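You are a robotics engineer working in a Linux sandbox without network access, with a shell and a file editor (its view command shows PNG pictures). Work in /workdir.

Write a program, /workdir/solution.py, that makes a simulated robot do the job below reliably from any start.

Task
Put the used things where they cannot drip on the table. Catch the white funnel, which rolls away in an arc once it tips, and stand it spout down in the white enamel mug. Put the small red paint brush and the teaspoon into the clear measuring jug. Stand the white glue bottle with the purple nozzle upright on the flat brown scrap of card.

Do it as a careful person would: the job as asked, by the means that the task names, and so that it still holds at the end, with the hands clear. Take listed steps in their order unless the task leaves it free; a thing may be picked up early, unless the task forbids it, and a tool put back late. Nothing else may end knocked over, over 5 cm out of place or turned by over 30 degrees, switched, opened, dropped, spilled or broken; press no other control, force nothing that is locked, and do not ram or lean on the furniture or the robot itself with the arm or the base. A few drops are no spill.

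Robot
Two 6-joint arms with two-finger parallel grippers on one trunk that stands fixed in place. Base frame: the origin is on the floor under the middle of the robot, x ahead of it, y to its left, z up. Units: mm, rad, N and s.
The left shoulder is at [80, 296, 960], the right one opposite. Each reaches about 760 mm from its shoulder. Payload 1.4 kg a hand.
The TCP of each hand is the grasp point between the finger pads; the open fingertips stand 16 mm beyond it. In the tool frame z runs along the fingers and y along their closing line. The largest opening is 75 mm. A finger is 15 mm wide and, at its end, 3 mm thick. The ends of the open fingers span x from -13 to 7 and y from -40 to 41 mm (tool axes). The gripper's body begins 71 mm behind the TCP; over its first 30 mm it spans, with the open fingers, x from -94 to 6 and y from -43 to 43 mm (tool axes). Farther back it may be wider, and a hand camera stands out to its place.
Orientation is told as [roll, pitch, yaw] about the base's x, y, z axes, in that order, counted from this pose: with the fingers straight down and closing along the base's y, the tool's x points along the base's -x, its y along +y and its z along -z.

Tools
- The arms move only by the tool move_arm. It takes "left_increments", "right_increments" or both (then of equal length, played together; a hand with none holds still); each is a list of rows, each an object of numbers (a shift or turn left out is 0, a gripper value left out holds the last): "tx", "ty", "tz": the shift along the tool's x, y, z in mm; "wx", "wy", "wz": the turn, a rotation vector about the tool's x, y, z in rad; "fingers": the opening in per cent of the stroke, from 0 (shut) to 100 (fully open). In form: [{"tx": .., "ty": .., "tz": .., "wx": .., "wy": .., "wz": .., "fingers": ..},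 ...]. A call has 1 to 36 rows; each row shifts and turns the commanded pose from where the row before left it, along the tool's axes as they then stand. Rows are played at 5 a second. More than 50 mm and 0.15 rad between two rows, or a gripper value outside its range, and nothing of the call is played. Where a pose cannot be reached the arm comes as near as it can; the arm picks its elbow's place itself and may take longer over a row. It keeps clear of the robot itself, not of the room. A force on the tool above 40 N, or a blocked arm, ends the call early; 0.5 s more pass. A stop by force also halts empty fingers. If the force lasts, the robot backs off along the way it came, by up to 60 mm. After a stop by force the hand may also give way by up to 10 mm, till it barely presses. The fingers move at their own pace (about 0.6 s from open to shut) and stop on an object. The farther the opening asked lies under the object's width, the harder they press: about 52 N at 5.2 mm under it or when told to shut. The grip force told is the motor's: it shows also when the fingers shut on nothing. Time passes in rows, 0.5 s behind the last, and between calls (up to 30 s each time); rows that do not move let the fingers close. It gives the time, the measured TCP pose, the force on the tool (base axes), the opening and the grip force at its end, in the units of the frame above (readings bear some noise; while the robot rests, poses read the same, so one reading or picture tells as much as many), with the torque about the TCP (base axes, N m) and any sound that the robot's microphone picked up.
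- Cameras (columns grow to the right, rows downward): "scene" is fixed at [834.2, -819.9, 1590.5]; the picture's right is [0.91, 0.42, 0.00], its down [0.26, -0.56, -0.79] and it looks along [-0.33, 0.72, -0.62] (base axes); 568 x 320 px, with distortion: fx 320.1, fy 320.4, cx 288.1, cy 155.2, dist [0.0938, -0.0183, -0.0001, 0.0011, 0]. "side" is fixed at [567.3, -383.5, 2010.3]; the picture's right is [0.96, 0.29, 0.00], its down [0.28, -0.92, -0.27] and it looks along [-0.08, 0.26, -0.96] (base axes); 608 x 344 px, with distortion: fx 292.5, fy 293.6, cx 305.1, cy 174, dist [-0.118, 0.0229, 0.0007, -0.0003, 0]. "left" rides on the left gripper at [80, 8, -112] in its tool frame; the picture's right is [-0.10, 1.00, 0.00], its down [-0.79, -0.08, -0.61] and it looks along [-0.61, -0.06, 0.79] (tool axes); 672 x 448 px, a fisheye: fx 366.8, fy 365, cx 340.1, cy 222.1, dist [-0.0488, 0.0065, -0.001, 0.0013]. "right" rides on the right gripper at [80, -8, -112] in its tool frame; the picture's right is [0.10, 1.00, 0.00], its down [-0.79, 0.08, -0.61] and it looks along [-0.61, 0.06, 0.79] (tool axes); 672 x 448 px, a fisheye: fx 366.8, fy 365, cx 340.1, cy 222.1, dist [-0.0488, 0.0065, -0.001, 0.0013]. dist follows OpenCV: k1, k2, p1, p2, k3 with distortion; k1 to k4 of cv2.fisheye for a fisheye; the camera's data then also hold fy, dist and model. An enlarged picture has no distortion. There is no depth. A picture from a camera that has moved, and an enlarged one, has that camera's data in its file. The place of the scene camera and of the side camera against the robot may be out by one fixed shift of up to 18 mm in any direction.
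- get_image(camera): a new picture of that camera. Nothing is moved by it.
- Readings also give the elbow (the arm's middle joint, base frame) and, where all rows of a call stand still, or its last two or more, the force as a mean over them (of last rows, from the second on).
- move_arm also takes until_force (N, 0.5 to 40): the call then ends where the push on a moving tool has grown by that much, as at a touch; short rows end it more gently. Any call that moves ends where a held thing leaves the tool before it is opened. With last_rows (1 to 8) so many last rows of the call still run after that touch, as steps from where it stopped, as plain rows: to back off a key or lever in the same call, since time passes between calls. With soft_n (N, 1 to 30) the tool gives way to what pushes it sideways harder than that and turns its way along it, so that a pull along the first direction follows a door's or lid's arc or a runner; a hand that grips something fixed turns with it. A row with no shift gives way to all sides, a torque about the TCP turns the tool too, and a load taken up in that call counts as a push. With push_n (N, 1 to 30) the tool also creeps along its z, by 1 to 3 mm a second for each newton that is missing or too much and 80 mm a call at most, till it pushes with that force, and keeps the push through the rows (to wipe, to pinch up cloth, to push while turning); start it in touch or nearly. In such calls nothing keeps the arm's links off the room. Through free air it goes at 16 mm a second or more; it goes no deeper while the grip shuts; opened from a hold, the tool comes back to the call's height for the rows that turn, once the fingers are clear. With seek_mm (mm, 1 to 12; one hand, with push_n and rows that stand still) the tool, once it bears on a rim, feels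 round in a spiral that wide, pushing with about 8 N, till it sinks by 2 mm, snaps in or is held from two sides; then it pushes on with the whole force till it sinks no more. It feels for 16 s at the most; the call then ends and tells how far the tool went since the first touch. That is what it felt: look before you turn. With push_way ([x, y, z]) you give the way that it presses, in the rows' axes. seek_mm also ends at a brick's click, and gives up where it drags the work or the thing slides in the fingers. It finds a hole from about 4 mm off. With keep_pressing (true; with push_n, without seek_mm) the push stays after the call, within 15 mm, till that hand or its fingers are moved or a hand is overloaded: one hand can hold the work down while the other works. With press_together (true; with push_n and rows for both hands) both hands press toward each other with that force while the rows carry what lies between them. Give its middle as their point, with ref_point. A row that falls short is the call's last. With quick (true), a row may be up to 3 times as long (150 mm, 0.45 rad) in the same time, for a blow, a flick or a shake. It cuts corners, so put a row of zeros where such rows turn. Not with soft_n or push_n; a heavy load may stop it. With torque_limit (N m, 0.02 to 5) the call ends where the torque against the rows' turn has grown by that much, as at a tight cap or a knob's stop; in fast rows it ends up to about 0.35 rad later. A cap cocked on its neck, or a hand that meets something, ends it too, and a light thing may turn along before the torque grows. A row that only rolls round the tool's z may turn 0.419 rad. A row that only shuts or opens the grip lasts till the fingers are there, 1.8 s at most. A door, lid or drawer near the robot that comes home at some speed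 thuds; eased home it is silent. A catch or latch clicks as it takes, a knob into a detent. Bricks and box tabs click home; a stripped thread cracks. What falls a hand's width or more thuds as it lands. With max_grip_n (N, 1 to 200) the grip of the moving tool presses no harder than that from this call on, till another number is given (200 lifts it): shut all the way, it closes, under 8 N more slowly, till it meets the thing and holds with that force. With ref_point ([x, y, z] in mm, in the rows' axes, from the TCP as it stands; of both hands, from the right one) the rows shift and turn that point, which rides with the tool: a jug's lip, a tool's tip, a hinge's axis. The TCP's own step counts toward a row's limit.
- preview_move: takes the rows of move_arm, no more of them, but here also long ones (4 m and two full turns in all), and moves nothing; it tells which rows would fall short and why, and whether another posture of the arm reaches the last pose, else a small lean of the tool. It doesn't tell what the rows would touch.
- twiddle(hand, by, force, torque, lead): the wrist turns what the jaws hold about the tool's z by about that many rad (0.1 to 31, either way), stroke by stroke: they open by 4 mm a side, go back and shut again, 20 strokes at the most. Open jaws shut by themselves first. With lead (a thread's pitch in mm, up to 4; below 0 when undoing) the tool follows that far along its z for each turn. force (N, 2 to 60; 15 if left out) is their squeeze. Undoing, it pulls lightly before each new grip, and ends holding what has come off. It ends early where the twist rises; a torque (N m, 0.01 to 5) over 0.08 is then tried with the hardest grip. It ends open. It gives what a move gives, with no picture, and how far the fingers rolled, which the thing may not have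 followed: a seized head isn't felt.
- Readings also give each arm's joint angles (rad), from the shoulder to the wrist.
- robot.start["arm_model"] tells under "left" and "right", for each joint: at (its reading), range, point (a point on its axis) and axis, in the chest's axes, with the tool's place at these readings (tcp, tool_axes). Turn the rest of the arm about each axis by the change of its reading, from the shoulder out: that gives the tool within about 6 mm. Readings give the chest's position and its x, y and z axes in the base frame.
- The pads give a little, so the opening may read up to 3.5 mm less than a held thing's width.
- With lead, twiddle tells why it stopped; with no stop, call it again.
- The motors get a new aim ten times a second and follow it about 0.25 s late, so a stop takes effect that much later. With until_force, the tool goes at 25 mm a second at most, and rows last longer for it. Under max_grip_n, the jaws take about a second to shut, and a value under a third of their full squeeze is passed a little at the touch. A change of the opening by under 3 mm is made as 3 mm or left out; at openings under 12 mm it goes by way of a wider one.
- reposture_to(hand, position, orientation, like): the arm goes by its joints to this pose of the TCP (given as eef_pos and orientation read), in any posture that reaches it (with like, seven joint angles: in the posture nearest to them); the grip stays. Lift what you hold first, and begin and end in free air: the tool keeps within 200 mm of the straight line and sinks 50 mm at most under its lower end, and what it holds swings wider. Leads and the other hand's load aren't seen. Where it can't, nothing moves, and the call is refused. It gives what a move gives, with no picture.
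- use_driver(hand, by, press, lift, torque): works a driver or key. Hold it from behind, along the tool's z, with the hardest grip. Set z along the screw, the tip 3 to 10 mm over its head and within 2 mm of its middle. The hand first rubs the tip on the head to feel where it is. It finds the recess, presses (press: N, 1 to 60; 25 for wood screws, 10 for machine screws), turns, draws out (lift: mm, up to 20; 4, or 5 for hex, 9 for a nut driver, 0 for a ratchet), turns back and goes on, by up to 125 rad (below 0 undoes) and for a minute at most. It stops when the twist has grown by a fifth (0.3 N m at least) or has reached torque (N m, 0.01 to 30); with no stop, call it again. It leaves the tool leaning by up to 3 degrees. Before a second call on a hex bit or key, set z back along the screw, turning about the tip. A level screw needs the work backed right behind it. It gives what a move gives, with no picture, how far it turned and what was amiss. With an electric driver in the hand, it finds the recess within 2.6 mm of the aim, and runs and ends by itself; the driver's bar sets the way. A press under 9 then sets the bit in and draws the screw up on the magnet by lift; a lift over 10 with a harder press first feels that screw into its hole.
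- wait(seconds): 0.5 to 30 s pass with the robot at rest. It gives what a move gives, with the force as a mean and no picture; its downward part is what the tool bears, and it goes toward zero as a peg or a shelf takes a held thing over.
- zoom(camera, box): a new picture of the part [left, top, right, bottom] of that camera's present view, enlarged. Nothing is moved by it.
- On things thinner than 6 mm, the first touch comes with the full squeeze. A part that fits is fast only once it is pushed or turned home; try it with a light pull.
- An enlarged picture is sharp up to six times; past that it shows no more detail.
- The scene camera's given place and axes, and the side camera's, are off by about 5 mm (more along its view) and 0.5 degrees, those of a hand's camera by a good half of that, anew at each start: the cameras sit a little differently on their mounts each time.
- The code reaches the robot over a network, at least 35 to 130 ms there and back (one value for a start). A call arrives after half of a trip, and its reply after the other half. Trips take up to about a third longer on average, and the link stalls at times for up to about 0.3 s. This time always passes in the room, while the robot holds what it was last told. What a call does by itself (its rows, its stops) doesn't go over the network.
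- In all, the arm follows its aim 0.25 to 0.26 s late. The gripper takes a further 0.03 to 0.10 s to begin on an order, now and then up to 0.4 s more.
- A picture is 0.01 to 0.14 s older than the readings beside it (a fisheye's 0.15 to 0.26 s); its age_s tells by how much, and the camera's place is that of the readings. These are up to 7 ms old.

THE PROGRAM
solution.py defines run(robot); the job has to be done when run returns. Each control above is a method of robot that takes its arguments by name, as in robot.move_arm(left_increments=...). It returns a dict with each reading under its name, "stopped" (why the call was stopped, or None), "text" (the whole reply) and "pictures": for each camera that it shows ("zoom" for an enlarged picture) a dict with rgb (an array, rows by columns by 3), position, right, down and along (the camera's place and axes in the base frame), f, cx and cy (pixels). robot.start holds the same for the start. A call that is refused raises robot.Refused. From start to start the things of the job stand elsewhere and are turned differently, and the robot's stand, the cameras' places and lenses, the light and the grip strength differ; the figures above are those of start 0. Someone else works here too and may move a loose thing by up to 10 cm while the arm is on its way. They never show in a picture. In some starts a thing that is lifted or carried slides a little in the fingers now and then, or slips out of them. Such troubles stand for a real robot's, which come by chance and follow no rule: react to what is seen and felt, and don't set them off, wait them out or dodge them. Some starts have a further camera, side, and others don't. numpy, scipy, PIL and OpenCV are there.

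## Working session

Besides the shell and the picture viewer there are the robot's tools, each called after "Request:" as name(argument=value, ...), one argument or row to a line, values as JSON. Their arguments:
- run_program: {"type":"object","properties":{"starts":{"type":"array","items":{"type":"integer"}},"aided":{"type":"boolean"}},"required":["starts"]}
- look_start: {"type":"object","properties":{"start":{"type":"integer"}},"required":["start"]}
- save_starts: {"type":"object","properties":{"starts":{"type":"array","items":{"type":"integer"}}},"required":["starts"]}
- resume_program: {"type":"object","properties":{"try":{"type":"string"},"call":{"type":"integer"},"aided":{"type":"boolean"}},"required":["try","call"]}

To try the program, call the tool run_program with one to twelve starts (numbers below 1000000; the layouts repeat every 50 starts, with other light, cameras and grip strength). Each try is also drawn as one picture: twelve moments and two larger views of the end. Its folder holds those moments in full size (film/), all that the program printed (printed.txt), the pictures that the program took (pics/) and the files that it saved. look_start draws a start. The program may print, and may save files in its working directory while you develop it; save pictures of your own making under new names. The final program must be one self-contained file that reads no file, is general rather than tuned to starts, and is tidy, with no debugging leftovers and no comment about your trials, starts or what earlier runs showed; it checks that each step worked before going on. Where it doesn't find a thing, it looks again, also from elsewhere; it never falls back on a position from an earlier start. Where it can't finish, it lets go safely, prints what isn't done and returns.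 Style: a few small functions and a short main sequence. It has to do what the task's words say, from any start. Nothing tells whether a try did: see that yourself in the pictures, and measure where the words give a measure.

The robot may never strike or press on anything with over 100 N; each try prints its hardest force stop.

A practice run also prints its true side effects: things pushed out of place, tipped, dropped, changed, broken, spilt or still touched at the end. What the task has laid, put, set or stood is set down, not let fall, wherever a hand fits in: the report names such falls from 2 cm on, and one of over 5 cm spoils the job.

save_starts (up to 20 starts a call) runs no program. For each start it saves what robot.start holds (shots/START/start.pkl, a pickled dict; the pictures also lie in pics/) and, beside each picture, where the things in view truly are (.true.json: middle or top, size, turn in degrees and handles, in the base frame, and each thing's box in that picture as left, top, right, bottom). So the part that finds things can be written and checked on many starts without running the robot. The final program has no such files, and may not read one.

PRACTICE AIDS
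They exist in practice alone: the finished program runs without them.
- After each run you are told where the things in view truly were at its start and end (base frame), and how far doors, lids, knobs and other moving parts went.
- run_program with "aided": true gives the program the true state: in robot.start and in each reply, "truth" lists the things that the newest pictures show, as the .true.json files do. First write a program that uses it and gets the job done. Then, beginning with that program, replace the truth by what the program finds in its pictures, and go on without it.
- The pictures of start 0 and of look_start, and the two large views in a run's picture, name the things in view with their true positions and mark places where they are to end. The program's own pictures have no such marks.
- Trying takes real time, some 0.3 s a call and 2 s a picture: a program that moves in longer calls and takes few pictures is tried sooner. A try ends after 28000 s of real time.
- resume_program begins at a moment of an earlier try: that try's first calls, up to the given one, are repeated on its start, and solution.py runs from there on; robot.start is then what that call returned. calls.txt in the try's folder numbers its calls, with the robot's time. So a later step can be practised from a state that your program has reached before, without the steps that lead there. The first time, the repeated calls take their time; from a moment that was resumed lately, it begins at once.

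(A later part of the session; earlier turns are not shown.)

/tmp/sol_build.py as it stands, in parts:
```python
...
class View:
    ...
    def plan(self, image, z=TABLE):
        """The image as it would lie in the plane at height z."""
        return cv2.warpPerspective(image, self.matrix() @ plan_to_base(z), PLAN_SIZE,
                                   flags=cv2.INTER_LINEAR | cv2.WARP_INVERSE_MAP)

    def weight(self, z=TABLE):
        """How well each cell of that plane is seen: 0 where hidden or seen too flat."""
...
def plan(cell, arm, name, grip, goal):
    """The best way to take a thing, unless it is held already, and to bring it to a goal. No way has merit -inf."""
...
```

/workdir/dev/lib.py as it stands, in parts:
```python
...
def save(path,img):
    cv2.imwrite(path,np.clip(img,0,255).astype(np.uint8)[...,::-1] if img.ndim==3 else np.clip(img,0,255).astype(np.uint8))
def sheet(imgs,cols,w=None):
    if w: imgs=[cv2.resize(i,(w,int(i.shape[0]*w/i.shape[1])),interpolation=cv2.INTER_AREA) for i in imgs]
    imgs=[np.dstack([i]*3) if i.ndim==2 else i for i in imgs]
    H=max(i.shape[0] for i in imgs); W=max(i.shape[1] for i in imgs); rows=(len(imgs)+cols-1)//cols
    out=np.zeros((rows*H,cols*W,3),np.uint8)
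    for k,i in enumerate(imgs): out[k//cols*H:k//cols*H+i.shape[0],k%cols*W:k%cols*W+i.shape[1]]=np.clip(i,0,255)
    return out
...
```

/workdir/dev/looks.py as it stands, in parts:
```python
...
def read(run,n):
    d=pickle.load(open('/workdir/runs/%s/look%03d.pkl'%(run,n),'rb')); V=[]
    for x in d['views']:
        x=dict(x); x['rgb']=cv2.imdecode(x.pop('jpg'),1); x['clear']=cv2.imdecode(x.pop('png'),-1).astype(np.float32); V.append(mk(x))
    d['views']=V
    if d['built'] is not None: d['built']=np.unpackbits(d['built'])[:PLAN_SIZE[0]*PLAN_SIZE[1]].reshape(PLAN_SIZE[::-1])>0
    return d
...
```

Request:
run_program(
  starts=[23,10,20,29,42,24],
  aided=true,
)

```text
start 23: the program ran to its end; ended at 483 s after 480 calls; force stops 0; side effects: none; picture: runs/017_start23/film.png
truly, at the start (base frame, mm): funnel middle [575.0, -95.0, 942.0], turned -103.0 degrees; enamel mug middle [608.0, 300.0, 920.0], turned -97.0 degrees; paint brush middle [442.0, -420.0, 887.0], turned -66.0 degrees; measuring jug middle [676.0, -268.0, 952.0], turned -178.0 degrees; teaspoon middle [481.0, -233.0, 887.0], turned 173.0 degrees; glue bottle middle [476.0, 222.0, 967.0], turned 70.0 degrees; scrap card middle [729.0, 90.0, 881.0], turned -90.0 degrees; sanding block middle [480.0, -650.0, 895.0], turned -90.0 degrees
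truly, at the end (base frame, mm): funnel middle [603.0, 321.0, 946.0], turned 147.0 degrees; enamel mug middle [608.0, 300.0, 920.0], turned -97.0 degrees; paint brush middle [713.0, -277.0, 970.0], turned 175.0 degrees; measuring jug middle [657.0, -279.0, 952.0], turned -174.0 degrees; teaspoon middle [693.0, -258.0, 950.0], turned -143.0 degrees; glue bottle middle [732.0, 93.0, 970.0], turned 70.0 degrees; scrap card middle [729.0, 90.0, 881.0], turned -90.0 degrees
truly, parts that move: cooler latch turns from 0 (shut) to 90 (open) degrees: -0 at the start, -0 to -0 on the way, -0 at the end; tool case clasp turns from 0 (shut) to 75 (open) degrees: 0 at the start, 0 to 0 on the way, 0 at the end; plain end carrying handle turns from 0 (shut) to 168 (open) degrees: -0 at the start, -0 to -0 on the way, -0 at the end; tool case lid turns from 0 (shut) to 105 (open) degrees: -0 at the start, -0 to -0 on the way, -0 at the end; cooler lid turns from 0 (shut) to 100 (open) degrees: -0 at the start, -0 to -0 on the way, -0 at the end; drain end carrying handle turns from 0 (shut) to 168 (open) degrees: -0 at the start, -0 to -0 on the way, -0 at the end
bottle: the card is not to be seen
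bottle: the card is not to be seen

start 10: the program ran to its end; ended at 742 s after 753 calls; force stops 0; side effects: none; picture: runs/017_start10/film.png
truly, at the start (base frame, mm): funnel middle [486.0, 3.0, 942.0], turned 49.0 degrees; enamel mug middle [613.0, 222.0, 920.0], turned 18.0 degrees; paint brush middle [454.0, -468.0, 887.0], turned -108.0 degrees; measuring jug middle [694.0, -340.0, 952.0], turned -176.0 degrees; teaspoon middle [479.0, -172.0, 887.0], turned -171.0 degrees; glue bottle middle [475.0, 204.0, 967.0], turned 129.0 degrees; scrap card middle [729.0, 40.0, 881.0], turned -90.0 degrees; sanding block middle [480.0, -700.0, 895.0], turned -90.0 degrees
truly, at the end (base frame, mm): funnel middle [590.0, 214.0, 946.0], turned -157.0 degrees; enamel mug middle [613.0, 222.0, 920.0], turned 18.0 degrees; paint brush middle [740.0, -345.0, 971.0], turned 169.0 degrees; measuring jug middle [686.0, -341.0, 952.0], turned -171.0 degrees; teaspoon middle [709.0, -354.0, 944.0], turned 161.0 degrees; glue bottle middle [729.0, 48.0, 970.0], turned 159.0 degrees; scrap card middle [729.0, 40.0, 881.0], turned -90.0 degrees
truly, parts that move: cooler latch turns from 0 (shut) to 90 (open) degrees: -0 at the start, -0 to -0 on the way, -0 at the end; tool case clasp turns from 0 (shut) to 75 (open) degrees: 0 at the start, 0 to 0 on the way, 0 at the end; tool case lid turns from 0 (shut) to 105 (open) degrees: -0 at the start, -0 to -0 on the way, -0 at the end; plain end carrying handle turns from 0 (shut) to 168 (open) degrees: -0 at the start, -0 to -0 on the way, -0 at the end; cooler lid turns from 0 (shut) to 100 (open) degrees: -0 at the start, -0 to -0 on the way, -0 at the end; drain end carrying handle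 turns from 0 (shut) to 168 (open) degrees: -0 at the start, -0 to -0 on the way, -0 at the end
spoon: the spoon has moved
spoon: the fingers missed the spoon
spoon: the fingers missed the spoon
spoon: the fingers missed the spoon
spoon: the fingers missed the spoon
spoon: the fingers missed the spoon
bottle: the bottle has moved
bottle: the bottle has moved

start 20: the program ran to its end; ended at 724 s after 625 calls; force stops 0; side effects: none; picture: runs/017_start20/film.png
truly, at the start (base frame, mm): funnel middle [601.0, 56.0, 942.0], turned 54.0 degrees; enamel mug middle [573.0, 349.0, 920.0], turned -40.0 degrees; paint brush middle [449.0, -314.0, 887.0], turned 65.0 degrees; measuring jug middle [682.0, -201.0, 952.0], turned 20.0 degrees; teaspoon middle [454.0, 67.0, 887.0], turned -112.0 degrees; glue bottle middle [443.0, 389.0, 967.0], turned -129.0 degrees; scrap card middle [729.0, 190.0, 881.0], turned -90.0 degrees; sanding block middle [480.0, -550.0, 895.0], turned -90.0 degrees
truly, at the end (base frame, mm): funnel middle [569.0, 356.0, 946.0], turned -31.0 degrees; enamel mug middle [573.0, 349.0, 920.0], turned -40.0 degrees; paint brush middle [705.0, -210.0, 970.0], turned 178.0 degrees; measuring jug middle [682.0, -201.0, 952.0], turned 21.0 degrees; teaspoon middle [668.0, -218.0, 939.0], turned 103.0 degrees; glue bottle middle [729.0, 187.0, 970.0], turned -83.0 degrees; scrap card middle [729.0, 190.0, 881.0], turned -90.0 degrees; sanding block middle [480.0, -550.0, 895.0], turned -90.0 degrees
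truly, parts that move: cooler latch turns from 0 (shut) to 90 (open) degrees: -0 at the start, -0 to -0 on the way, -0 at the end; tool case clasp turns from 0 (shut) to 75 (open) degrees: 0 at the start, 0 to 0 on the way, 0 at the end; cooler lid turns from 0 (shut) to 100 (open) degrees: -0 at the start, -0 to -0 on the way, -0 at the end; drain end carrying handle turns from 0 (shut) to 168 (open) degrees: -0 at the start, -0 to -0 on the way, -0 at the end
spoon: the left arm stopped: stopped in row 5 (left hand): the held thing left the tool; the commanded pose is now the measured one
bottle: the bottle is not to be seen
bottle: the bottle has moved
bottle: the bottle has moved
bottle: the bottle has moved
bottle: the bottle has moved
bottle: the bottle or its goal has moved

start 29: the program ran to its end; ended at 1389 s after 1113 calls; force stops 0; side effects: none; picture: runs/017_start29/film.png
truly, at the start (base frame, mm): funnel middle [470.0, 93.0, 942.0], turned 154.0 degrees; enamel mug middle [549.0, 406.0, 920.0], turned -136.0 degrees; paint brush middle [424.0, -257.0, 887.0], turned -79.0 degrees; measuring jug middle [726.0, -316.0, 952.0], turned 49.0 degrees; teaspoon middle [500.0, -62.0, 887.0], turned -144.0 degrees; glue bottle middle [461.0, 233.0, 967.0], turned -132.0 degrees; scrap card middle [729.0, 140.0, 881.0], turned -90.0 degrees; sanding block middle [480.0, -600.0, 895.0], turned -90.0 degrees
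truly, at the end (base frame, mm): funnel middle [557.0, 407.0, 946.0], turned -114.0 degrees; enamel mug middle [549.0, 406.0, 920.0], turned -136.0 degrees; paint brush middle [751.0, -332.0, 970.0], turned -179.0 degrees; measuring jug middle [725.0, -316.0, 952.0], turned 49.0 degrees; teaspoon middle [494.0, -375.0, 888.0], turned -95.0 degrees; glue bottle middle [786.0, -495.0, 968.0], turned 178.0 degrees; scrap card middle [729.0, 140.0, 881.0], turned -90.0 degrees; sanding block middle [480.0, -600.0, 895.0], turned -90.0 degrees
truly, parts that move: cooler latch turns from 0 (shut) to 90 (open) degrees: -0 at the start, -0 to -0 on the way, -0 at the end; tool case clasp turns from 0 (shut) to 75 (open) degrees: 0 at the start, 0 to 0 on the way, 0 at the end; plain end carrying handle turns from 0 (shut) to 168 (open) degrees: -0 at the start, -0 to -0 on the way, -0 at the end; dial turns from 0 (shut) to 355 (open) degrees: 0 at the start, 0 to 0 on the way, 0 at the end
spoon: the fingers missed the spoon
spoon: the fingers missed the spoon
spoon: the right arm stopped: stopped in row 20 (right hand): the held thing left the tool; the commanded pose is now the measured one
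spoon: no way to move the spoon
spoon: no way to move the spoon
spoon: no way to move the spoon
spoon: no way to move the spoon
bottle: the right arm stopped: stopped in row 6 (right hand): the arm was blocked; the commanded pose is now the measured one
bottle: the bottle is not to be seen
bottle: the bottle is not to be seen
bottle: the bottle is not to be seen
bottle: the bottle is not to be seen
bottle: the bottle is not to be seen
bottle: the bottle is not to be seen
bottle: the bottle is not to be seen
bottle: the bottle is not to be seen
Not done: the spoon is not in its place.
Not done: the bottle is not in its place.

start 42: the program ran to its end; ended at 2715 s after 1991 calls; force stops 0; side effects: funnel is still touched; picture: runs/017_start42/film.png
truly, at the start (base frame, mm): funnel middle [574.0, 51.0, 942.0], turned -12.0 degrees; enamel mug middle [574.0, 206.0, 920.0], turned 74.0 degrees; paint brush middle [440.0, -459.0, 887.0], turned -38.0 degrees; measuring jug middle [715.0, -397.0, 952.0], turned -127.0 degrees; teaspoon middle [511.0, -176.0, 887.0], turned -30.0 degrees; glue bottle middle [411.0, 308.0, 967.0], turned 136.0 degrees; scrap card middle [729.0, 40.0, 881.0], turned -90.0 degrees; sanding block middle [480.0, -700.0, 895.0], turned -90.0 degrees
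truly, at the end (base frame, mm): funnel middle [270.0, 381.0, 1066.0], turned 52.0 degrees; enamel mug middle [574.0, 206.0, 920.0], turned 74.0 degrees; paint brush middle [440.0, -459.0, 887.0], turned -38.0 degrees; measuring jug middle [715.0, -397.0, 952.0], turned -127.0 degrees; teaspoon middle [511.0, -176.0, 887.0], turned -30.0 degrees; glue bottle middle [411.0, 308.0, 967.0], turned 136.0 degrees; scrap card middle [729.0, 40.0, 881.0], turned -90.0 degrees
truly, parts that move: cooler latch turns from 0 (shut) to 90 (open) degrees: -0 at the start, -0 to -0 on the way, -0 at the end; tool case clasp turns from 0 (shut) to 75 (open) degrees: 0 at the start, 0 to 0 on the way, 0 at the end; tool case lid turns from 0 (shut) to 105 (open) degrees: -0 at the start, -0 to -0 on the way, -0 at the end; plain end carrying handle turns from 0 (shut) to 168 (open) degrees: -0 at the start, -0 to -0 on the way, -0 at the end
funnel: the mug is not to be seen
funnel: the mug is not to be seen
funnel: the mug is not to be seen
funnel: the mug is not to be seen
funnel: the mug is not to be seen
funnel: the mug is not to be seen
funnel: the mug is not to be seen
funnel: the mug is not to be seen
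funnel: no way to move the funnel
funnel: no way to move the funnel
funnel: no way to move the funnel
brush: the funnel is not to be seen
brush: the funnel is not to be seen
brush: the funnel is not to be seen
brush: the funnel is not to be seen
brush: the funnel is not to be seen
brush: the funnel is not to be seen
brush: the funnel is not to be seen
brush: the funnel is not to be seen
brush: the funnel is not to be seen
spoon: the funnel is not to be seen
spoon: the funnel is not to be seen
spoon: the funnel is not to be seen
spoon: the funnel is not to be seen
spoon: the funnel is not to be seen
spoon: the funnel is not to be seen
spoon: the funnel is not to be seen
spoon: the funnel is not to be seen
spoon: the funnel is not to be seen
bottle: the funnel is not to be seen
bottle: the funnel is not to be seen
bottle: the funnel is not to be seen
bottle: the funnel is not to be seen
bottle: the funnel is not to be seen
bottle: the funnel is not to be seen
bottle: the funnel is not to be seen
bottle: the funnel is not to be seen
bottle: the funnel is not to be seen
Not done: the funnel is not in its place.
Not done: the brush is not in its place.
Not done: the spoon is not in its place.
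Not done: the bottle is not in its place.

start 24: the program ran to its end; ended at 650 s after 575 calls; force stops 0; side effects: none; picture: runs/017_start24/film.png
truly, at the start (base frame, mm): funnel middle [534.0, 40.0, 942.0], turned -115.0 degrees; enamel mug middle [559.0, 310.0, 920.0], turned -58.0 degrees; paint brush middle [427.0, -250.0, 887.0], turned -3.0 degrees; measuring jug middle [527.0, -372.0, 952.0], turned 175.0 degrees; teaspoon middle [399.0, -81.0, 887.0], turned 103.0 degrees; glue bottle middle [352.0, 255.0, 967.0], turned 104.0 degrees; scrap card middle [679.0, 90.0, 881.0], turned -90.0 degrees; sanding block middle [430.0, -650.0, 895.0], turned -90.0 degrees
truly, at the end (base frame, mm): funnel middle [548.0, 332.0, 946.0], turned 120.0 degrees; enamel mug middle [559.0, 310.0, 920.0], turned -58.0 degrees; paint brush middle [524.0, -338.0, 971.0], turned -61.0 degrees; measuring jug middle [525.0, -374.0, 952.0], turned 176.0 degrees; teaspoon middle [565.0, -364.0, 949.0], turned -144.0 degrees; glue bottle middle [352.0, 255.0, 967.0], turned 104.0 degrees; scrap card middle [679.0, 90.0, 881.0], turned -90.0 degrees; sanding block middle [430.0, -650.0, 895.0], turned -90.0 degrees
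truly, parts that move: cooler latch turns from 0 (shut) to 90 (open) degrees: -0 at the start, -0 to -0 on the way, -0 at the end; tool case clasp turns from 0 (shut) to 75 (open) degrees: 0 at the start, 0 to 0 on the way, 0 at the end; tool case lid turns from 0 (shut) to 105 (open) degrees: -0 at the start, -0 to -0 on the way, -0 at the end; plain end carrying handle turns from 0 (shut) to 168 (open) degrees: -0 at the start, -0 to -0 on the way, -0 at the end
bottle: the bottle has moved
bottle: the bottle has moved
bottle: the bottle has moved
bottle: the bottle is not to be seen
bottle: the bottle is not to be seen
bottle: the bottle has moved
bottle: the bottle is not to be seen
bottle: the bottle has moved
bottle: the bottle is not to be seen
Not done: the bottle is not in its place.
```

```bash
cd /workdir && for s in 23 10 20 29 42 24; do echo == $s; grep -m1 -A7 "survey dumped" runs/017_start$s/log.txt | cut -c10-140; done; echo; grep -A60 "DELIVER bottle" runs/017_start24/log.txt | grep -v "route\|fingers\|reach" | head -42 | cut -c1-180
```

```text
== 23
 survey dumped 1 22
    locate funnel 0.66 first 0.66 false 0.00 [570 -86.4 917] err [-6.2 0.2 0.5] true tilt 0 yaw -103.0 low 0
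    locate mug 0.63 first 0.63 false 0.00 [602 305 921] err [-7.0 -2.3 -0.0] true tilt 0 yaw -97.0 low 0
    locate jug 0.57 first 0.57 false 0.00 [671 -268 958] err [-8.4 0.4 1.5] true tilt 0 yaw -178.0 low 0
    locate bottle 0.57 first 0.57 false 0.00 [469 221 955] err [-7.0 -1.5 0.5] true tilt 0 yaw 70.0 low 0
    locate brush 0.66  [438 -424 887] err [-6.3 1.4 -0.5] true tilt 0 yaw -66.0 low 0
    locate spoon 0.61  [459 -232 887] err [-8.2 -0.1 -0.6] true tilt 0 yaw 173.0 low 0
    locate card 0.68  [722 90.0 882] err [-6.7 0.3 1.4] true tilt 0 yaw -90.0 low 0
== 10
 survey dumped 1 20
    locate funnel 0.66 first 0.66 false 0.00 [479 -0.0 917] err [-1.9 3.5 0.5] true tilt 0 yaw 49.0 low 0
    locate mug 0.62 first 0.62 false 0.00 [603 226 921] err [-3.9 6.0 -0.0] true tilt 0 yaw 18.0 low 0
    locate jug 0.53 first 0.52 false 0.29 [700 -333 958] err [2.1 6.4 1.5] true tilt 0 yaw -176.0 low 0
    locate bottle 0.57 first 0.56 false 0.00 [470 208 955] err [-4.7 3.5 0.5] true tilt 0 yaw 129.0 low 0
    locate brush 0.65  [459 -467 887] err [6.8 6.8 -0.5] true tilt 0 yaw -108.0 low 0
    locate spoon 0.61  [464 -170 887] err [-1.2 4.3 -0.6] true tilt 0 yaw -171.0 low 0
    locate card 0.69  [727 48.7 882] err [-2.5 8.5 1.4] true tilt 0 yaw -90.0 low 0
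== 20
 survey dumped 1 19
    locate funnel 0.65 first 0.65 false 0.00 [593 49.1 917] err [-4.0 0.5 0.5] true tilt 0 yaw 54.0 low 0
    locate mug 0.62 first 0.62 false 0.00 [563 353 921] err [-4.4 -0.2 -0.0] true tilt 0 yaw -40.0 low 0
    locate jug 0.57 first 0.57 false 0.00 [680 -201 958] err [1.4 0.8 1.5] true tilt 0 yaw 20.0 low 0
    locate bottle 0.57 first 0.57 false 0.00 [436 388 955] err [-6.7 -1.2 0.5] true tilt 0 yaw -129.0 low 0
    locate brush 0.66  [450 -312 887] err [-1.6 -3.8 -0.5] true tilt 0 yaw 65.0 low 0
    locate spoon 0.63  [445 52.7 887] err [-4.7 -1.3 -0.6] true tilt 0 yaw -112.0 low 0
    locate card 0.67  [726 192 882] err [-3.1 2.5 1.4] true tilt 0 yaw -90.0 low 0
== 29
 survey dumped 1 22
    locate funnel 0.63 first 0.63 false 0.00 [477 83.0 917] err [0.1 -5.8 0.5] true tilt 0 yaw 154.0 low 0
    locate mug 0.56 first 0.56 false 0.18 [559 400 921] err [4.5 -10.8 -0.0] true tilt 0 yaw -136.0 low 0
    locate jug 0.55 first 0.55 false 0.23 [716 -325 958] err [-7.9 -6.6 1.5] true tilt 0 yaw 49.0 low 0
    locate bottle 0.53 first 0.53 false 0.14 [464 225 955] err [2.9 -7.6 0.5] true tilt 0 yaw -132.0 low 0
    locate brush 0.67  [418 -265 887] err [-6.7 -2.0 -0.5] true tilt 0 yaw -79.0 low 0
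    locate spoon 0.61  [484 -77.5 887] err [-5.2 -7.4 -0.6] true tilt 0 yaw -144.0 low 0
    locate card 0.53 first 0.53 false 0.42 [729 130 882] err [0.3 -9.8 1.4] true tilt 0 yaw -90.0 low 0
== 42
 survey dumped 1 22
    locate funnel 0.63 first 0.63 false 0.00 [573 59.1 917] err [7.7 6.6 0.5] true tilt 0 yaw -12.0 low 0
    locate mug 0.57 first 0.57 false 0.00 [580 208 921] err [8.4 8.3 -0.0] true tilt 0 yaw 74.0 low 0
    locate jug 0.55 first 0.55 false 0.26 [727 -389 958] err [10.2 5.4 1.5] true tilt 0 yaw -127.0 low 0
    locate bottle 0.47 first 0.47 false 0.19 [417 314 955] err [5.9 5.7 0.5] true tilt 0 yaw 136.0 low 0
    locate brush 0.65  [453 -456 887] err [8.5 6.9 -0.5] true tilt 0 yaw -38.0 low 0
    locate spoon 0.64  [535 -178 887] err [12.0 4.6 -0.6] true tilt 0 yaw -30.0 low 0
    locate card 0.68  [738 49.1 882] err [9.2 8.9 1.4] true tilt 0 yaw -90.0 low 0
== 24
 survey dumped 1 24
    locate funnel 0.63 first 0.63 false 0.00 [529 42.4 917] err [-9.7 -5.0 0.5] true tilt 0 yaw -115.0 low 0
    locate mug 0.62 first 0.62 false 0.00 [548 310 921] err [-7.5 -6.1 -0.0] true tilt 0 yaw -58.0 low 0
    locate jug 0.58 first 0.58 false 0.00 [516 -377 958] err [-14.1 -4.4 1.5] true tilt 0 yaw 175.0 low 0
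    locate bottle 0.51 first 0.50 false 0.17 [343 253 955] err [-8.5 -2.5 0.5] true tilt 0 yaw 104.0 low 0
    locate brush 0.66  [420 -256 887] err [-12.8 -5.6 -0.5] true tilt 0 yaw -3.0 low 0
    locate spoon 0.55 first 0.55 false 0.27 [386 -72.0 887] err [-10.1 -4.5 -0.6] true tilt 0 yaw 103.0 low 0
    locate card 0.67  [670 84.8 882] err [-8.9 -5.5 1.4] true tilt 0 yaw -90.0 low 0

 336  352 DELIVER bottle
 343  361   look 25 deliver update 16 l [-4.3 -2.0 2.2] r [-2.7 1.0 -2.3]
 343  361    locate bottle 0.61  moved 0.7 err [-9.1 -4.2 0.5] true tilt 0 yaw 104.0 low 0
 343  361    locate card 0.65  moved 0.0 err [-8.4 -6.3 1.4] true tilt 0 yaw -90.0 low 0
 343  361 PICK_UP bottle
 343  361 CHOOSE bottle
 343  362  plan bottle left by_body card 15.52 tool z [0.2 -0.8 -0.6] [0.7 -0.3 -0.6] down [667 71.0 883] [-0.0 -0.0 1.0]
 343  363  plan bottle left by_cap card 25.99 tool z [1.0 -0.1 -0.2] [1.0 0.2 -0.2] down [671 83.7 883] [-0.0 -0.0 1.0]
 343  365  plan bottle right by_body card 29.64 tool z [-0.2 0.9 -0.3] [0.8 0.5 -0.3] down [671 76.8 883] [-0.0 -0.0 1.0]
 343  367  plan bottle right by_cap card 25.99 tool z [0.1 1.0 0.0] [0.8 0.6 0.0] down [671 83.8 883] [-0.0 -0.0 1.0]
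 343  367 TAKE ('right', 'by_body', 'card')
 359  374   look 26 take sight 4 l [-4.8 -2.3 2.7] r --
 359  380    locate bottle 0.40 first 0.37 false 0.17 moved 1.3 err [-10.2 -4.7 0.5] true tilt 0 yaw 104.0 low 0
 359  380    own view 0.26 [-5.5 -1.8 1.2]
 359  380 !! TROUBLE in take : the bottle has moved
 359  380 DELIVER bottle
 359  380 LET_GO
 375  400   look 27 deliver update 16 l [-5.5 -1.6 4.0] r [-1.6 2.1 -1.5]
 375  401    locate bottle 0.60 first 0.60 false 0.00 moved 1.5 err [-8.8 -4.1 0.5] true tilt 0 yaw 104.0 low 0
 375  402    locate card 0.65  moved 0.0 err [-8.4 -6.3 1.4] true tilt 0 yaw -90.0 low 0
 375  402 PICK_UP bottle
 375  402 CHOOSE bottle
 375  405  plan bottle left by_body card 5.95 tool z [0.1 -0.8 -0.6] [0.7 -0.3 -0.6] down [666 67.7 883] [-0.0 -0.0 1.0]
 375  408  plan bottle left by_cap card 25.87 tool z [1.0 0.0 -0.3] [0.8 -0.5 -0.3] down [671 83.7 883] [-0.0 -0.0 1.0]
 375  410  plan bottle right by_body card 30.79 tool z [-0.2 0.9 -0.3] [0.9 0.3 -0.3] down [671 83.6 883] [-0.0 -0.0 1.0]
 375  414  plan bottle right by_cap card 25.99 tool z [0.4 0.9 0.0] [0.5 0.9 0.0] down [671 83.7 883] [-0.0 -0.0 1.0]
 375  414 TAKE ('right', 'by_body', 'card')
 392  421   look 28 take sight 4 l [-5.5 -1.9 4.1] r --
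 392  427    locate bottle 0.42 first 0.37 false 0.16 moved 4.1 err [-12.9 -4.0 0.5] true tilt 0 yaw 104.0 low 0
 392  427    own view 0.32 [-2.0 3.0 3.8]
 392  427 !! TROUBLE in take : the bottle has moved
 392  427 DELIVER bottle
 392  427 LET_GO
 408  439   look 29 deliver update 16 l [-4.6 -2.1 2.9] r [-2.7 1.9 -1.1]
 408  440    locate bottle 0.60 first 0.60 false 0.00 moved 4.0 err [-8.9 -4.3 0.5] true tilt 0 yaw 104.0 low 0
 408  440    locate card 0.65  moved 0.0 err [-8.4 -6.3 1.4] true tilt 0 yaw -90.0 low 0
 408  440 PICK_UP bottle
 408  440 CHOOSE bottle
 408  440  plan bottle left by_body card 11.69 tool z [0.1 -0.7 -0.7] [0.7 -0.2 -0.7] down [669 97.1 883] [-0.0 -0.0 1.0]
 408  442  plan bottle left by_cap card 25.80 tool z [1.0 -0.1 -0.3] [0.9 0.3 -0.3] down [671 83.8 883] [-0.0 -0.0 1.0]
 408  443  plan bottle right by_body card 30.82 tool z [-0.2 0.9 -0.3] [0.8 0.6 -0.3] down [671 84.0 883] [-0.0 -0.0 1.0]
 408  447  plan bottle right by_cap card 25.89 tool z [0.2 1.0 0.0] [0.5 0.9 0.0] down [671 83.7 883] [-0.0 -0.0 1.0]
```

```bash
cd /workdir && python dev/looks.py 017_start24 26,28,30 left,right,scene,side bottle
```

```text
(no output)
```

View /tmp/a.png

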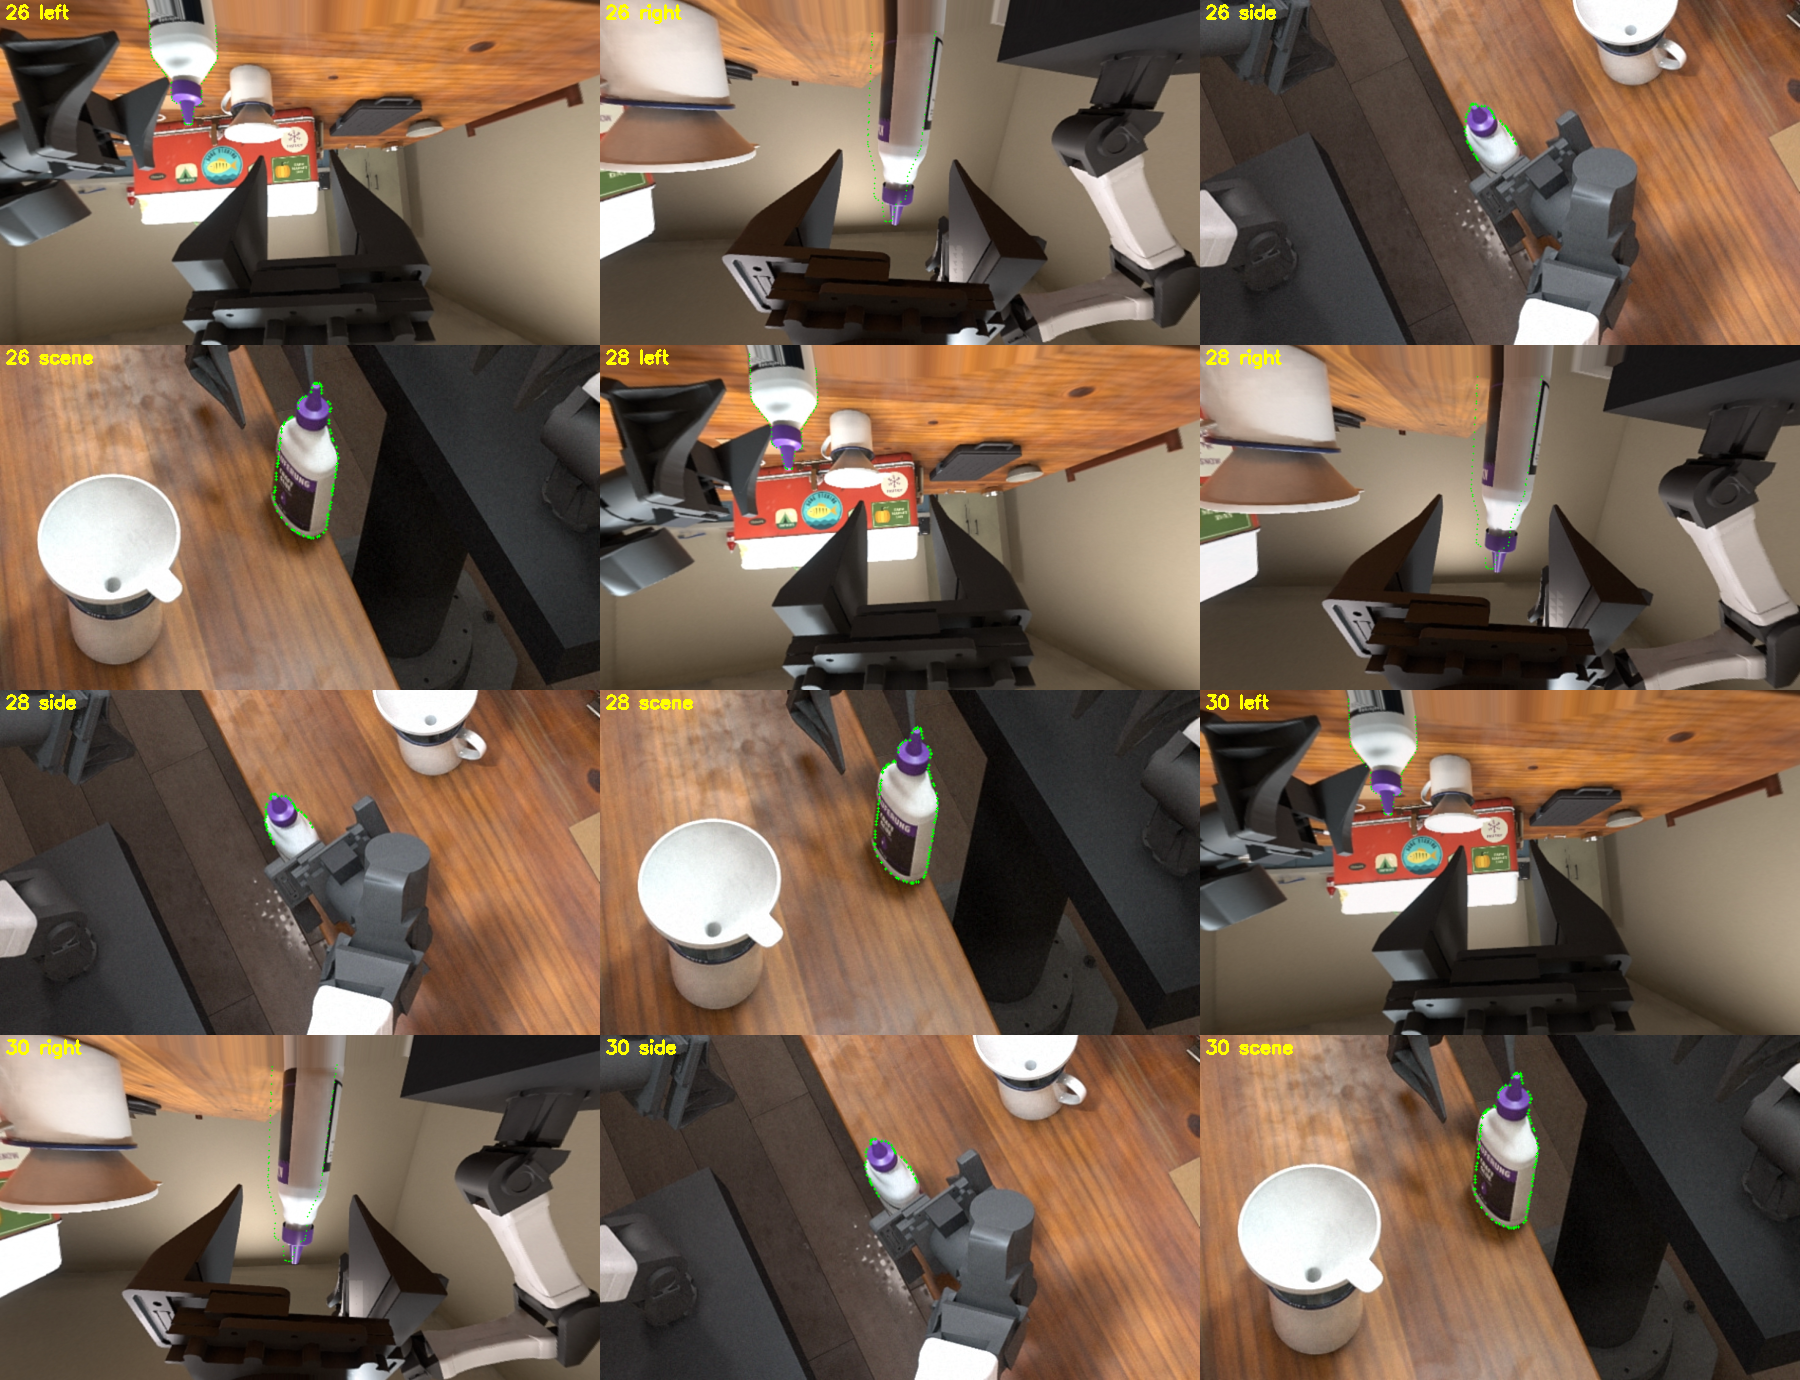

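```bash
cd /workdir && echo == 42; grep -A50 "HAND_OVER" runs/017_start42/log.txt | grep -v "route\|fingers\|reach\|CHOOSE\|CARRY" | head -30 | cut -c1-170; echo == 23;  grep -A70 "DELIVER bottle" runs/017_start23/log.txt | grep -v "route\|fingers\|reach\|CHOOSE\|CARRY\|plan" | sed -n '12,50p' | cut -c1-170; echo == 29; grep -A70 "DELIVER bottle" runs/017_start29/log.txt | grep -v "route\|fingers\|reach\|CHOOSE\|CARRY" | sed -n '1,42p' | cut -c1-170
```

```text
== 42
 144  159 HAND_OVER
 144  160  plan funnel left by_rim mug 30.40 tool z [0.5 -0.6 -0.6] [0.5 -0.2 -0.9] down [577 200 887] [-0.0 0.0 1.0]
 144  160 TAKE ('left', 'by_rim', 'mug')
 153  168   look 6 take sight 4 l [0.0 2.3 0.1] r [-1.0 2.3 0.2]
 153  168    hold funnel w 16.10 m 0.61 0.62 change [0.1 0.6 -0.2] [0.1 0.3 0.1] err [7.5 7.4 4.4] true tilt 99 yaw 69.0 low 157 est tilt 80
 153  168    own view 0.67 [1.1 -1.5 -2.0]
 159  175   look 7 take sight 4 l [-0.8 2.3 -1.1] r [-1.0 3.5 0.0]
 159  175    hold funnel w 16.10 m 0.62 0.61 change [-0.9 0.3 -0.9] [0.4 0.0 -0.4] err [7.8 7.3 3.6] true tilt 99 yaw 69.0 low 157 est tilt 80
 159  175    own view 0.67 [0.6 -1.0 -0.9]
 167  179 LET_GO
 177  189   look 8 deliver hand_over 4 l [-1.9 2.4 -1.3] r [-2.9 -0.4 3.1]
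 177  189    hold funnel w 6.20 m 0.65 0.65 change [-3.5 -3.3 3.1] [0.0 1.3 0.6] err [7.5 6.9 1.9] true tilt 99 yaw 65.0 low 157 est tilt 81
 177  189 DELIVER funnel
 178  190  plan funnel left by_rim mug 32.00 tool z [0.5 -0.6 -0.6] [0.4 -0.2 -0.9] down [577 200 887] [-0.0 -0.0 1.0]
 190  201   look 9 carry check_way 5 l [0.9 -0.1 1.2] r [-4.9 -0.5 3.7]
 190  201    hold funnel w 6.20 m 0.61 0.60 change [-0.9 0.6 0.6] [-0.0 0.2 0.2] err [6.7 7.5 1.1] true tilt 178 yaw -48.0 low 99 est tilt 2
 190  202    locate mug 0.44 first 0.44 false 0.18 moved 0.9 err [8.7 7.5 -0.0] true tilt 0 yaw 74.0 low 0
 190  202 SET_DOWN ('left', 'by_rim', 'mug')
 199  211   look 10 set_down check_way 4 l [1.6 0.5 0.3] r [-2.8 0.1 1.8]
 199  211    hold funnel w 6.20 m 0.59 0.59 change [-0.2 -0.6 0.3] [0.2 0.1 0.0] err [6.9 8.0 0.7] true tilt 179 yaw -49.0 low 23 est tilt 2
 199  212 !! TROUBLE in locate : the mug is not to be seen
 202  214 DELIVER funnel
 203  215  plan funnel left by_rim mug 32.00 tool z [0.4 -0.2 -0.9] [0.4 -0.2 -0.9] down [577 199 887] [-0.0 0.0 1.0]
 209  222   look 11 carry check_way 5 l [1.2 0.2 0.8] r [-3.1 -0.1 1.3]
 209  222    hold funnel w 6.20 m 0.61 0.61 change [-0.2 0.3 -0.1] [0.1 0.4 -0.2] err [6.4 7.6 0.7] true tilt 180 yaw -47.0 low 95 est tilt 0
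 209  224    locate mug 0.43 first 0.43 false 0.15 moved 0.1 err [8.7 7.5 -0.0] true tilt 0 yaw 74.0 low 0
 209  224 SET_DOWN ('left', 'by_rim', 'mug')
 217  231   look 12 set_down check_way 4 l [1.8 0.8 0.0] r [-1.0 0.3 -0.8]
 217  231    hold funnel w 6.20 m 0.59 0.58 change [0.4 -0.2 -0.3] [0.2 -0.3 0.1] err [6.8 7.2 -0.2] true tilt 180 yaw -48.0 low 26 est tilt 0
== 23
 395  417    own view 0.45 [0.8 -0.3 0.2]
 404  424   look 34 deliver pick_up 4 l -- r [-4.6 0.6 -0.3]
 404  424    hold bottle w 28.50 m 0.56 0.56 change [0.7 -0.3 0.1] [0.1 -0.1 -0.5] err [-7.4 -1.8 0.7] true tilt 2 yaw 70.0 low 45 est tilt 1
 413  434   look 35 carry check_way 5 l -- r [-4.4 1.0 -0.2]
 413  434    hold bottle w 26.80 m 0.40 0.45 0.44 0.43 0.44 0.45 0.15 0.14 change [0.2 -0.1 -2.7] [0.0 0.8 0.4] err [-6.1 -5.1 10.3] true tilt 3 yaw 99.0 low 54 est tilt 
 413  438    locate card 0.49 first 0.49 false 0.29 moved 0.4 err [-6.8 0.1 1.4] true tilt 0 yaw -90.0 low 0
 413  438 SET_DOWN ('left', 'by_cap', 'card')
 421  445   look 36 set_down check_way 5 l -- r [-5.1 1.8 0.2]
 421  445    hold bottle w 26.80 m 0.51 0.53 change [3.8 -0.0 -0.8] [0.1 0.8 0.5] err [-6.5 -2.0 6.1] true tilt 4 yaw 99.0 low 15 est tilt 1
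 421  450 !! TROUBLE in locate : the card is not to be seen
 425  452 DELIVER bottle
 433  461   look 37 carry check_way 5 l -- r [-4.3 1.5 -0.1]
 433  461    hold bottle w 26.80 m 0.45 0.47 0.47 0.46 0.42 0.46 0.15 0.15 change [3.6 0.1 -1.6] [-0.0 -1.5 0.1] err [-7.0 -1.9 3.9] true tilt 4 yaw 87.0 low 53 est tilt 
 433  464    locate card 0.40 first 0.40 false 0.29 moved 1.0 err [-6.4 1.1 1.4] true tilt 0 yaw -90.0 low 0
 433  464 SET_DOWN ('left', 'by_cap', 'card')
 442  471   look 38 set_down check_way 5 l -- r [-4.8 1.4 -0.1]
 442  471    hold bottle w 26.80 m 0.45 0.47 0.48 0.46 0.38 0.43 0.13 0.13 change [0.7 0.2 -1.8] [-0.0 -1.1 0.2] err [-6.9 -2.1 1.8] true tilt 2 yaw 86.0 low 18 est tilt 
 442  477 !! TROUBLE in locate : the card is not to be seen
 447  479 DELIVER bottle
 456  492   look 39 carry check_way 5 l -- r [-5.0 1.4 0.3]
 456  492    hold bottle w 26.80 m 0.51 0.48 change [0.2 -0.2 -0.2] [0.1 -0.0 -0.2] err [-7.8 -2.2 1.7] true tilt 1 yaw 69.0 low 60 est tilt 0
 456  495    locate card 0.50 first 0.50 false 0.33 moved 1.5 err [-6.6 -0.4 1.4] true tilt 0 yaw -90.0 low 0
 456  495 SET_DOWN ('left', 'by_cap', 'card')
 464  502   look 40 set_down check_way 5 l -- r [-5.3 1.4 0.4]
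 464  502    hold bottle w 26.80 m 0.50 0.49 change [-1.1 0.4 -1.4] [0.3 -0.6 0.7] err [-8.9 -4.2 2.4] true tilt 1 yaw 70.0 low 24 est tilt 1
 464  505    locate card 0.41 first 0.41 false 0.35 moved 0.3 err [-6.6 -0.0 1.4] true tilt 0 yaw -90.0 low 0
 472  508 LET_GO
 482  515   look 41 deliver in_place 4 l [-4.2 -1.8 0.2] r [-5.7 1.6 1.0]
 482  515    locate bottle 0.60  moved 2.8 err [-8.2 -0.6 0.5] true tilt 0 yaw 70.0 low 3
 482  515 IN_PLACE bottle True best 0.60 err [-8.2 -0.6 0.5] true tilt 0 yaw 70.0 low 3 est tilt 0
 482  515 END
== 29
 626  675 DELIVER bottle
 636  685   look 45 deliver update 14 l [-4.2 6.2 11.2] r [-1.3 1.3 -0.0]
 636  686    locate jug 0.57  moved 0.0 err [-7.7 -6.4 1.5] true tilt 0 yaw 49.0 low 0
 636  686    locate bottle 0.63  moved 0.0 err [2.6 -7.4 0.5] true tilt 0 yaw -132.0 low 0
 636  692    locate spoon 0.46 first 0.46 false 0.41 moved 2.1 err [251 -263 -1.6] true tilt 176 yaw -95.0 low -3
 636  695    locate card 0.44 first 0.44 false 0.41 moved 0.6 err [58.0 -659 1.4] true tilt 0 yaw -90.0 low 0
 636  695 PICK_UP bottle
 636  697  plan bottle right by_body card 20.23 tool z [0.7 0.7 -0.2] [0.9 -0.3 -0.2] down [774 -508 883] [0.0 0.0 1.0]
 636  698  plan bottle right by_cap card 25.72 tool z [0.7 0.7 0.0] [1.0 -0.2 0.0] down [787 -519 883] [0.0 0.0 1.0]
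 636  698 TAKE ('right', 'by_cap', 'card')
 656  708   look 46 take sight 4 l [-2.3 5.2 9.1] r --
 656  714    locate bottle 0.44 first 0.44 false 0.39 moved 0.5 err [2.9 -7.7 0.5] true tilt 0 yaw -132.0 low 0
 656  714    own view 0.45 [-10.4 10.9 5.1]
 667  721   look 47 take sight 4 l [-2.6 4.7 9.1] r --
 667  727    locate bottle 0.48 first 0.48 false 0.41 moved 0.8 err [2.1 -7.8 0.5] true tilt 0 yaw -132.0 low 0
 667  727    own view 0.44 [-2.4 -6.0 0.6]
 682  736 !! TROUBLE in send : the right arm stopped: stopped in row 6 (right hand): the arm was blocked; the commanded pose is now the measured one
 682  736 DELIVER bottle
 683  737  plan bottle right by_cap card 31.73 tool z [0.7 0.7 -0.1] [1.0 -0.3 0.0] down [787 -519 883] [0.0 0.0 1.0]
 697  753   look 48 carry check_way 4 l [-2.7 5.1 8.8] r --
 697  754    hold bottle w 28.80 m 0.33 0.29 0.33 0.31 0.23 0.30 0.20 0.16 change [3.7 1.0 -1.3] [-0.1 1.1 0.2] err [-14.1 -6.6 1.4] true tilt 1 yaw 168.0 low 46 est tilt
 697  757    locate card 0.55 first 0.38 false 0.48 moved 31.6 err [31.1 -642 1.4] true tilt 0 yaw -90.0 low 0
 697  758  plan bottle right by_cap card 31.99 tool z [1.0 -0.3 0.0] [1.0 -0.1 0.0] down [760 -502 883] [-0.0 0.0 1.0]
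 708  768   look 49 carry check_way 4 l [-2.1 4.5 7.5] r --
 708  768    hold bottle w 28.80 m 0.35 0.35 0.35 0.37 0.36 0.32 0.17 0.15 change [-0.6 0.0 2.4] [-0.3 -0.3 0.2] err [-14.7 -6.7 1.0] true tilt 0 yaw 179.0 low 61 est til
 708  772    locate card 0.50 first 0.50 false 0.35 moved 2.4 err [33.4 -643 1.4] true tilt 0 yaw -90.0 low 0
 708  772 SET_DOWN ('right', 'by_cap', 'card')
 718  782   look 50 set_down check_way 4 l [-0.8 4.9 6.3] r --
 718  783    hold bottle w 28.80 m 0.29 0.31 0.29 0.30 0.25 0.28 0.19 0.14 change [-0.7 0.1 0.9] [-0.2 -0.6 0.2] err [-13.1 -2.5 0.3] true tilt 1 yaw 178.0 low 24 est til
 718  783    locate card 0.54  moved 1.2 err [34.5 -643 1.4] true tilt 0 yaw -90.0 low 0
 724  789 LET_GO
 734  799   look 51 deliver in_place 4 l [-0.9 5.2 5.7] r [-0.9 2.6 1.1]
 734  805 !! TROUBLE in locate : the bottle is not to be seen
 734  805 DELIVER bottle
 743  816   look 52 deliver update 14 l [-1.3 5.5 5.6] r [-1.2 1.9 0.2]
 743  816    locate jug 0.57  moved 0.0 err [-7.7 -6.4 1.5] true tilt 0 yaw 49.0 low 0
 743  823 !! TROUBLE in locate : the bottle is not to be seen
 820  878    locate jug 0.53  moved 0.7 err [-7.0 -6.5 1.5] true tilt 0 yaw 49.0 low 0
 820  889    locate bottle 0.38 first 0.38 false 0.27 moved 8.5 err [-14.0 -9.0 2.5] true tilt 0 yaw 178.0 low 1
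 820  892    locate spoon 0.42 first 0.42 false 0.42 moved 0.6 err [251 -263 -1.6] true tilt 176 yaw -95.0 low -3
 820  896    locate card 0.53 first 0.44 false 0.44 moved 634.1 err [0.1 -10.0 1.4] true tilt 0 yaw -90.0 low 0
 820  896 PICK_UP bottle
```

```bash
cd /workdir && cat > /tmp/v.py <<'EOF'
import sys; sys.path.insert(0,'/workdir/dev')
from looks import *
out=[]
for run in sys.argv[1:]:
    d=read(run,1); V=d['views']; P=d['things']
    for cams in (('side',),('scene',),('left','right')):
        vs=[v for v in V if v.camera in cams]
        if not vs: continue
        W=[v.weight() for v in vs]; im=sum(w[...,None]*v.plan(v.rgb.astype(np.float32)) for w,v in zip(W,vs))/(sum(W)[...,None]+1e-3)
        out.append(im[::-1,::-1])
save('/tmp/a.png',sheet(out,2))
EOF
python /tmp/v.py 017_start29 017_start23
```

```text
(no output)
```

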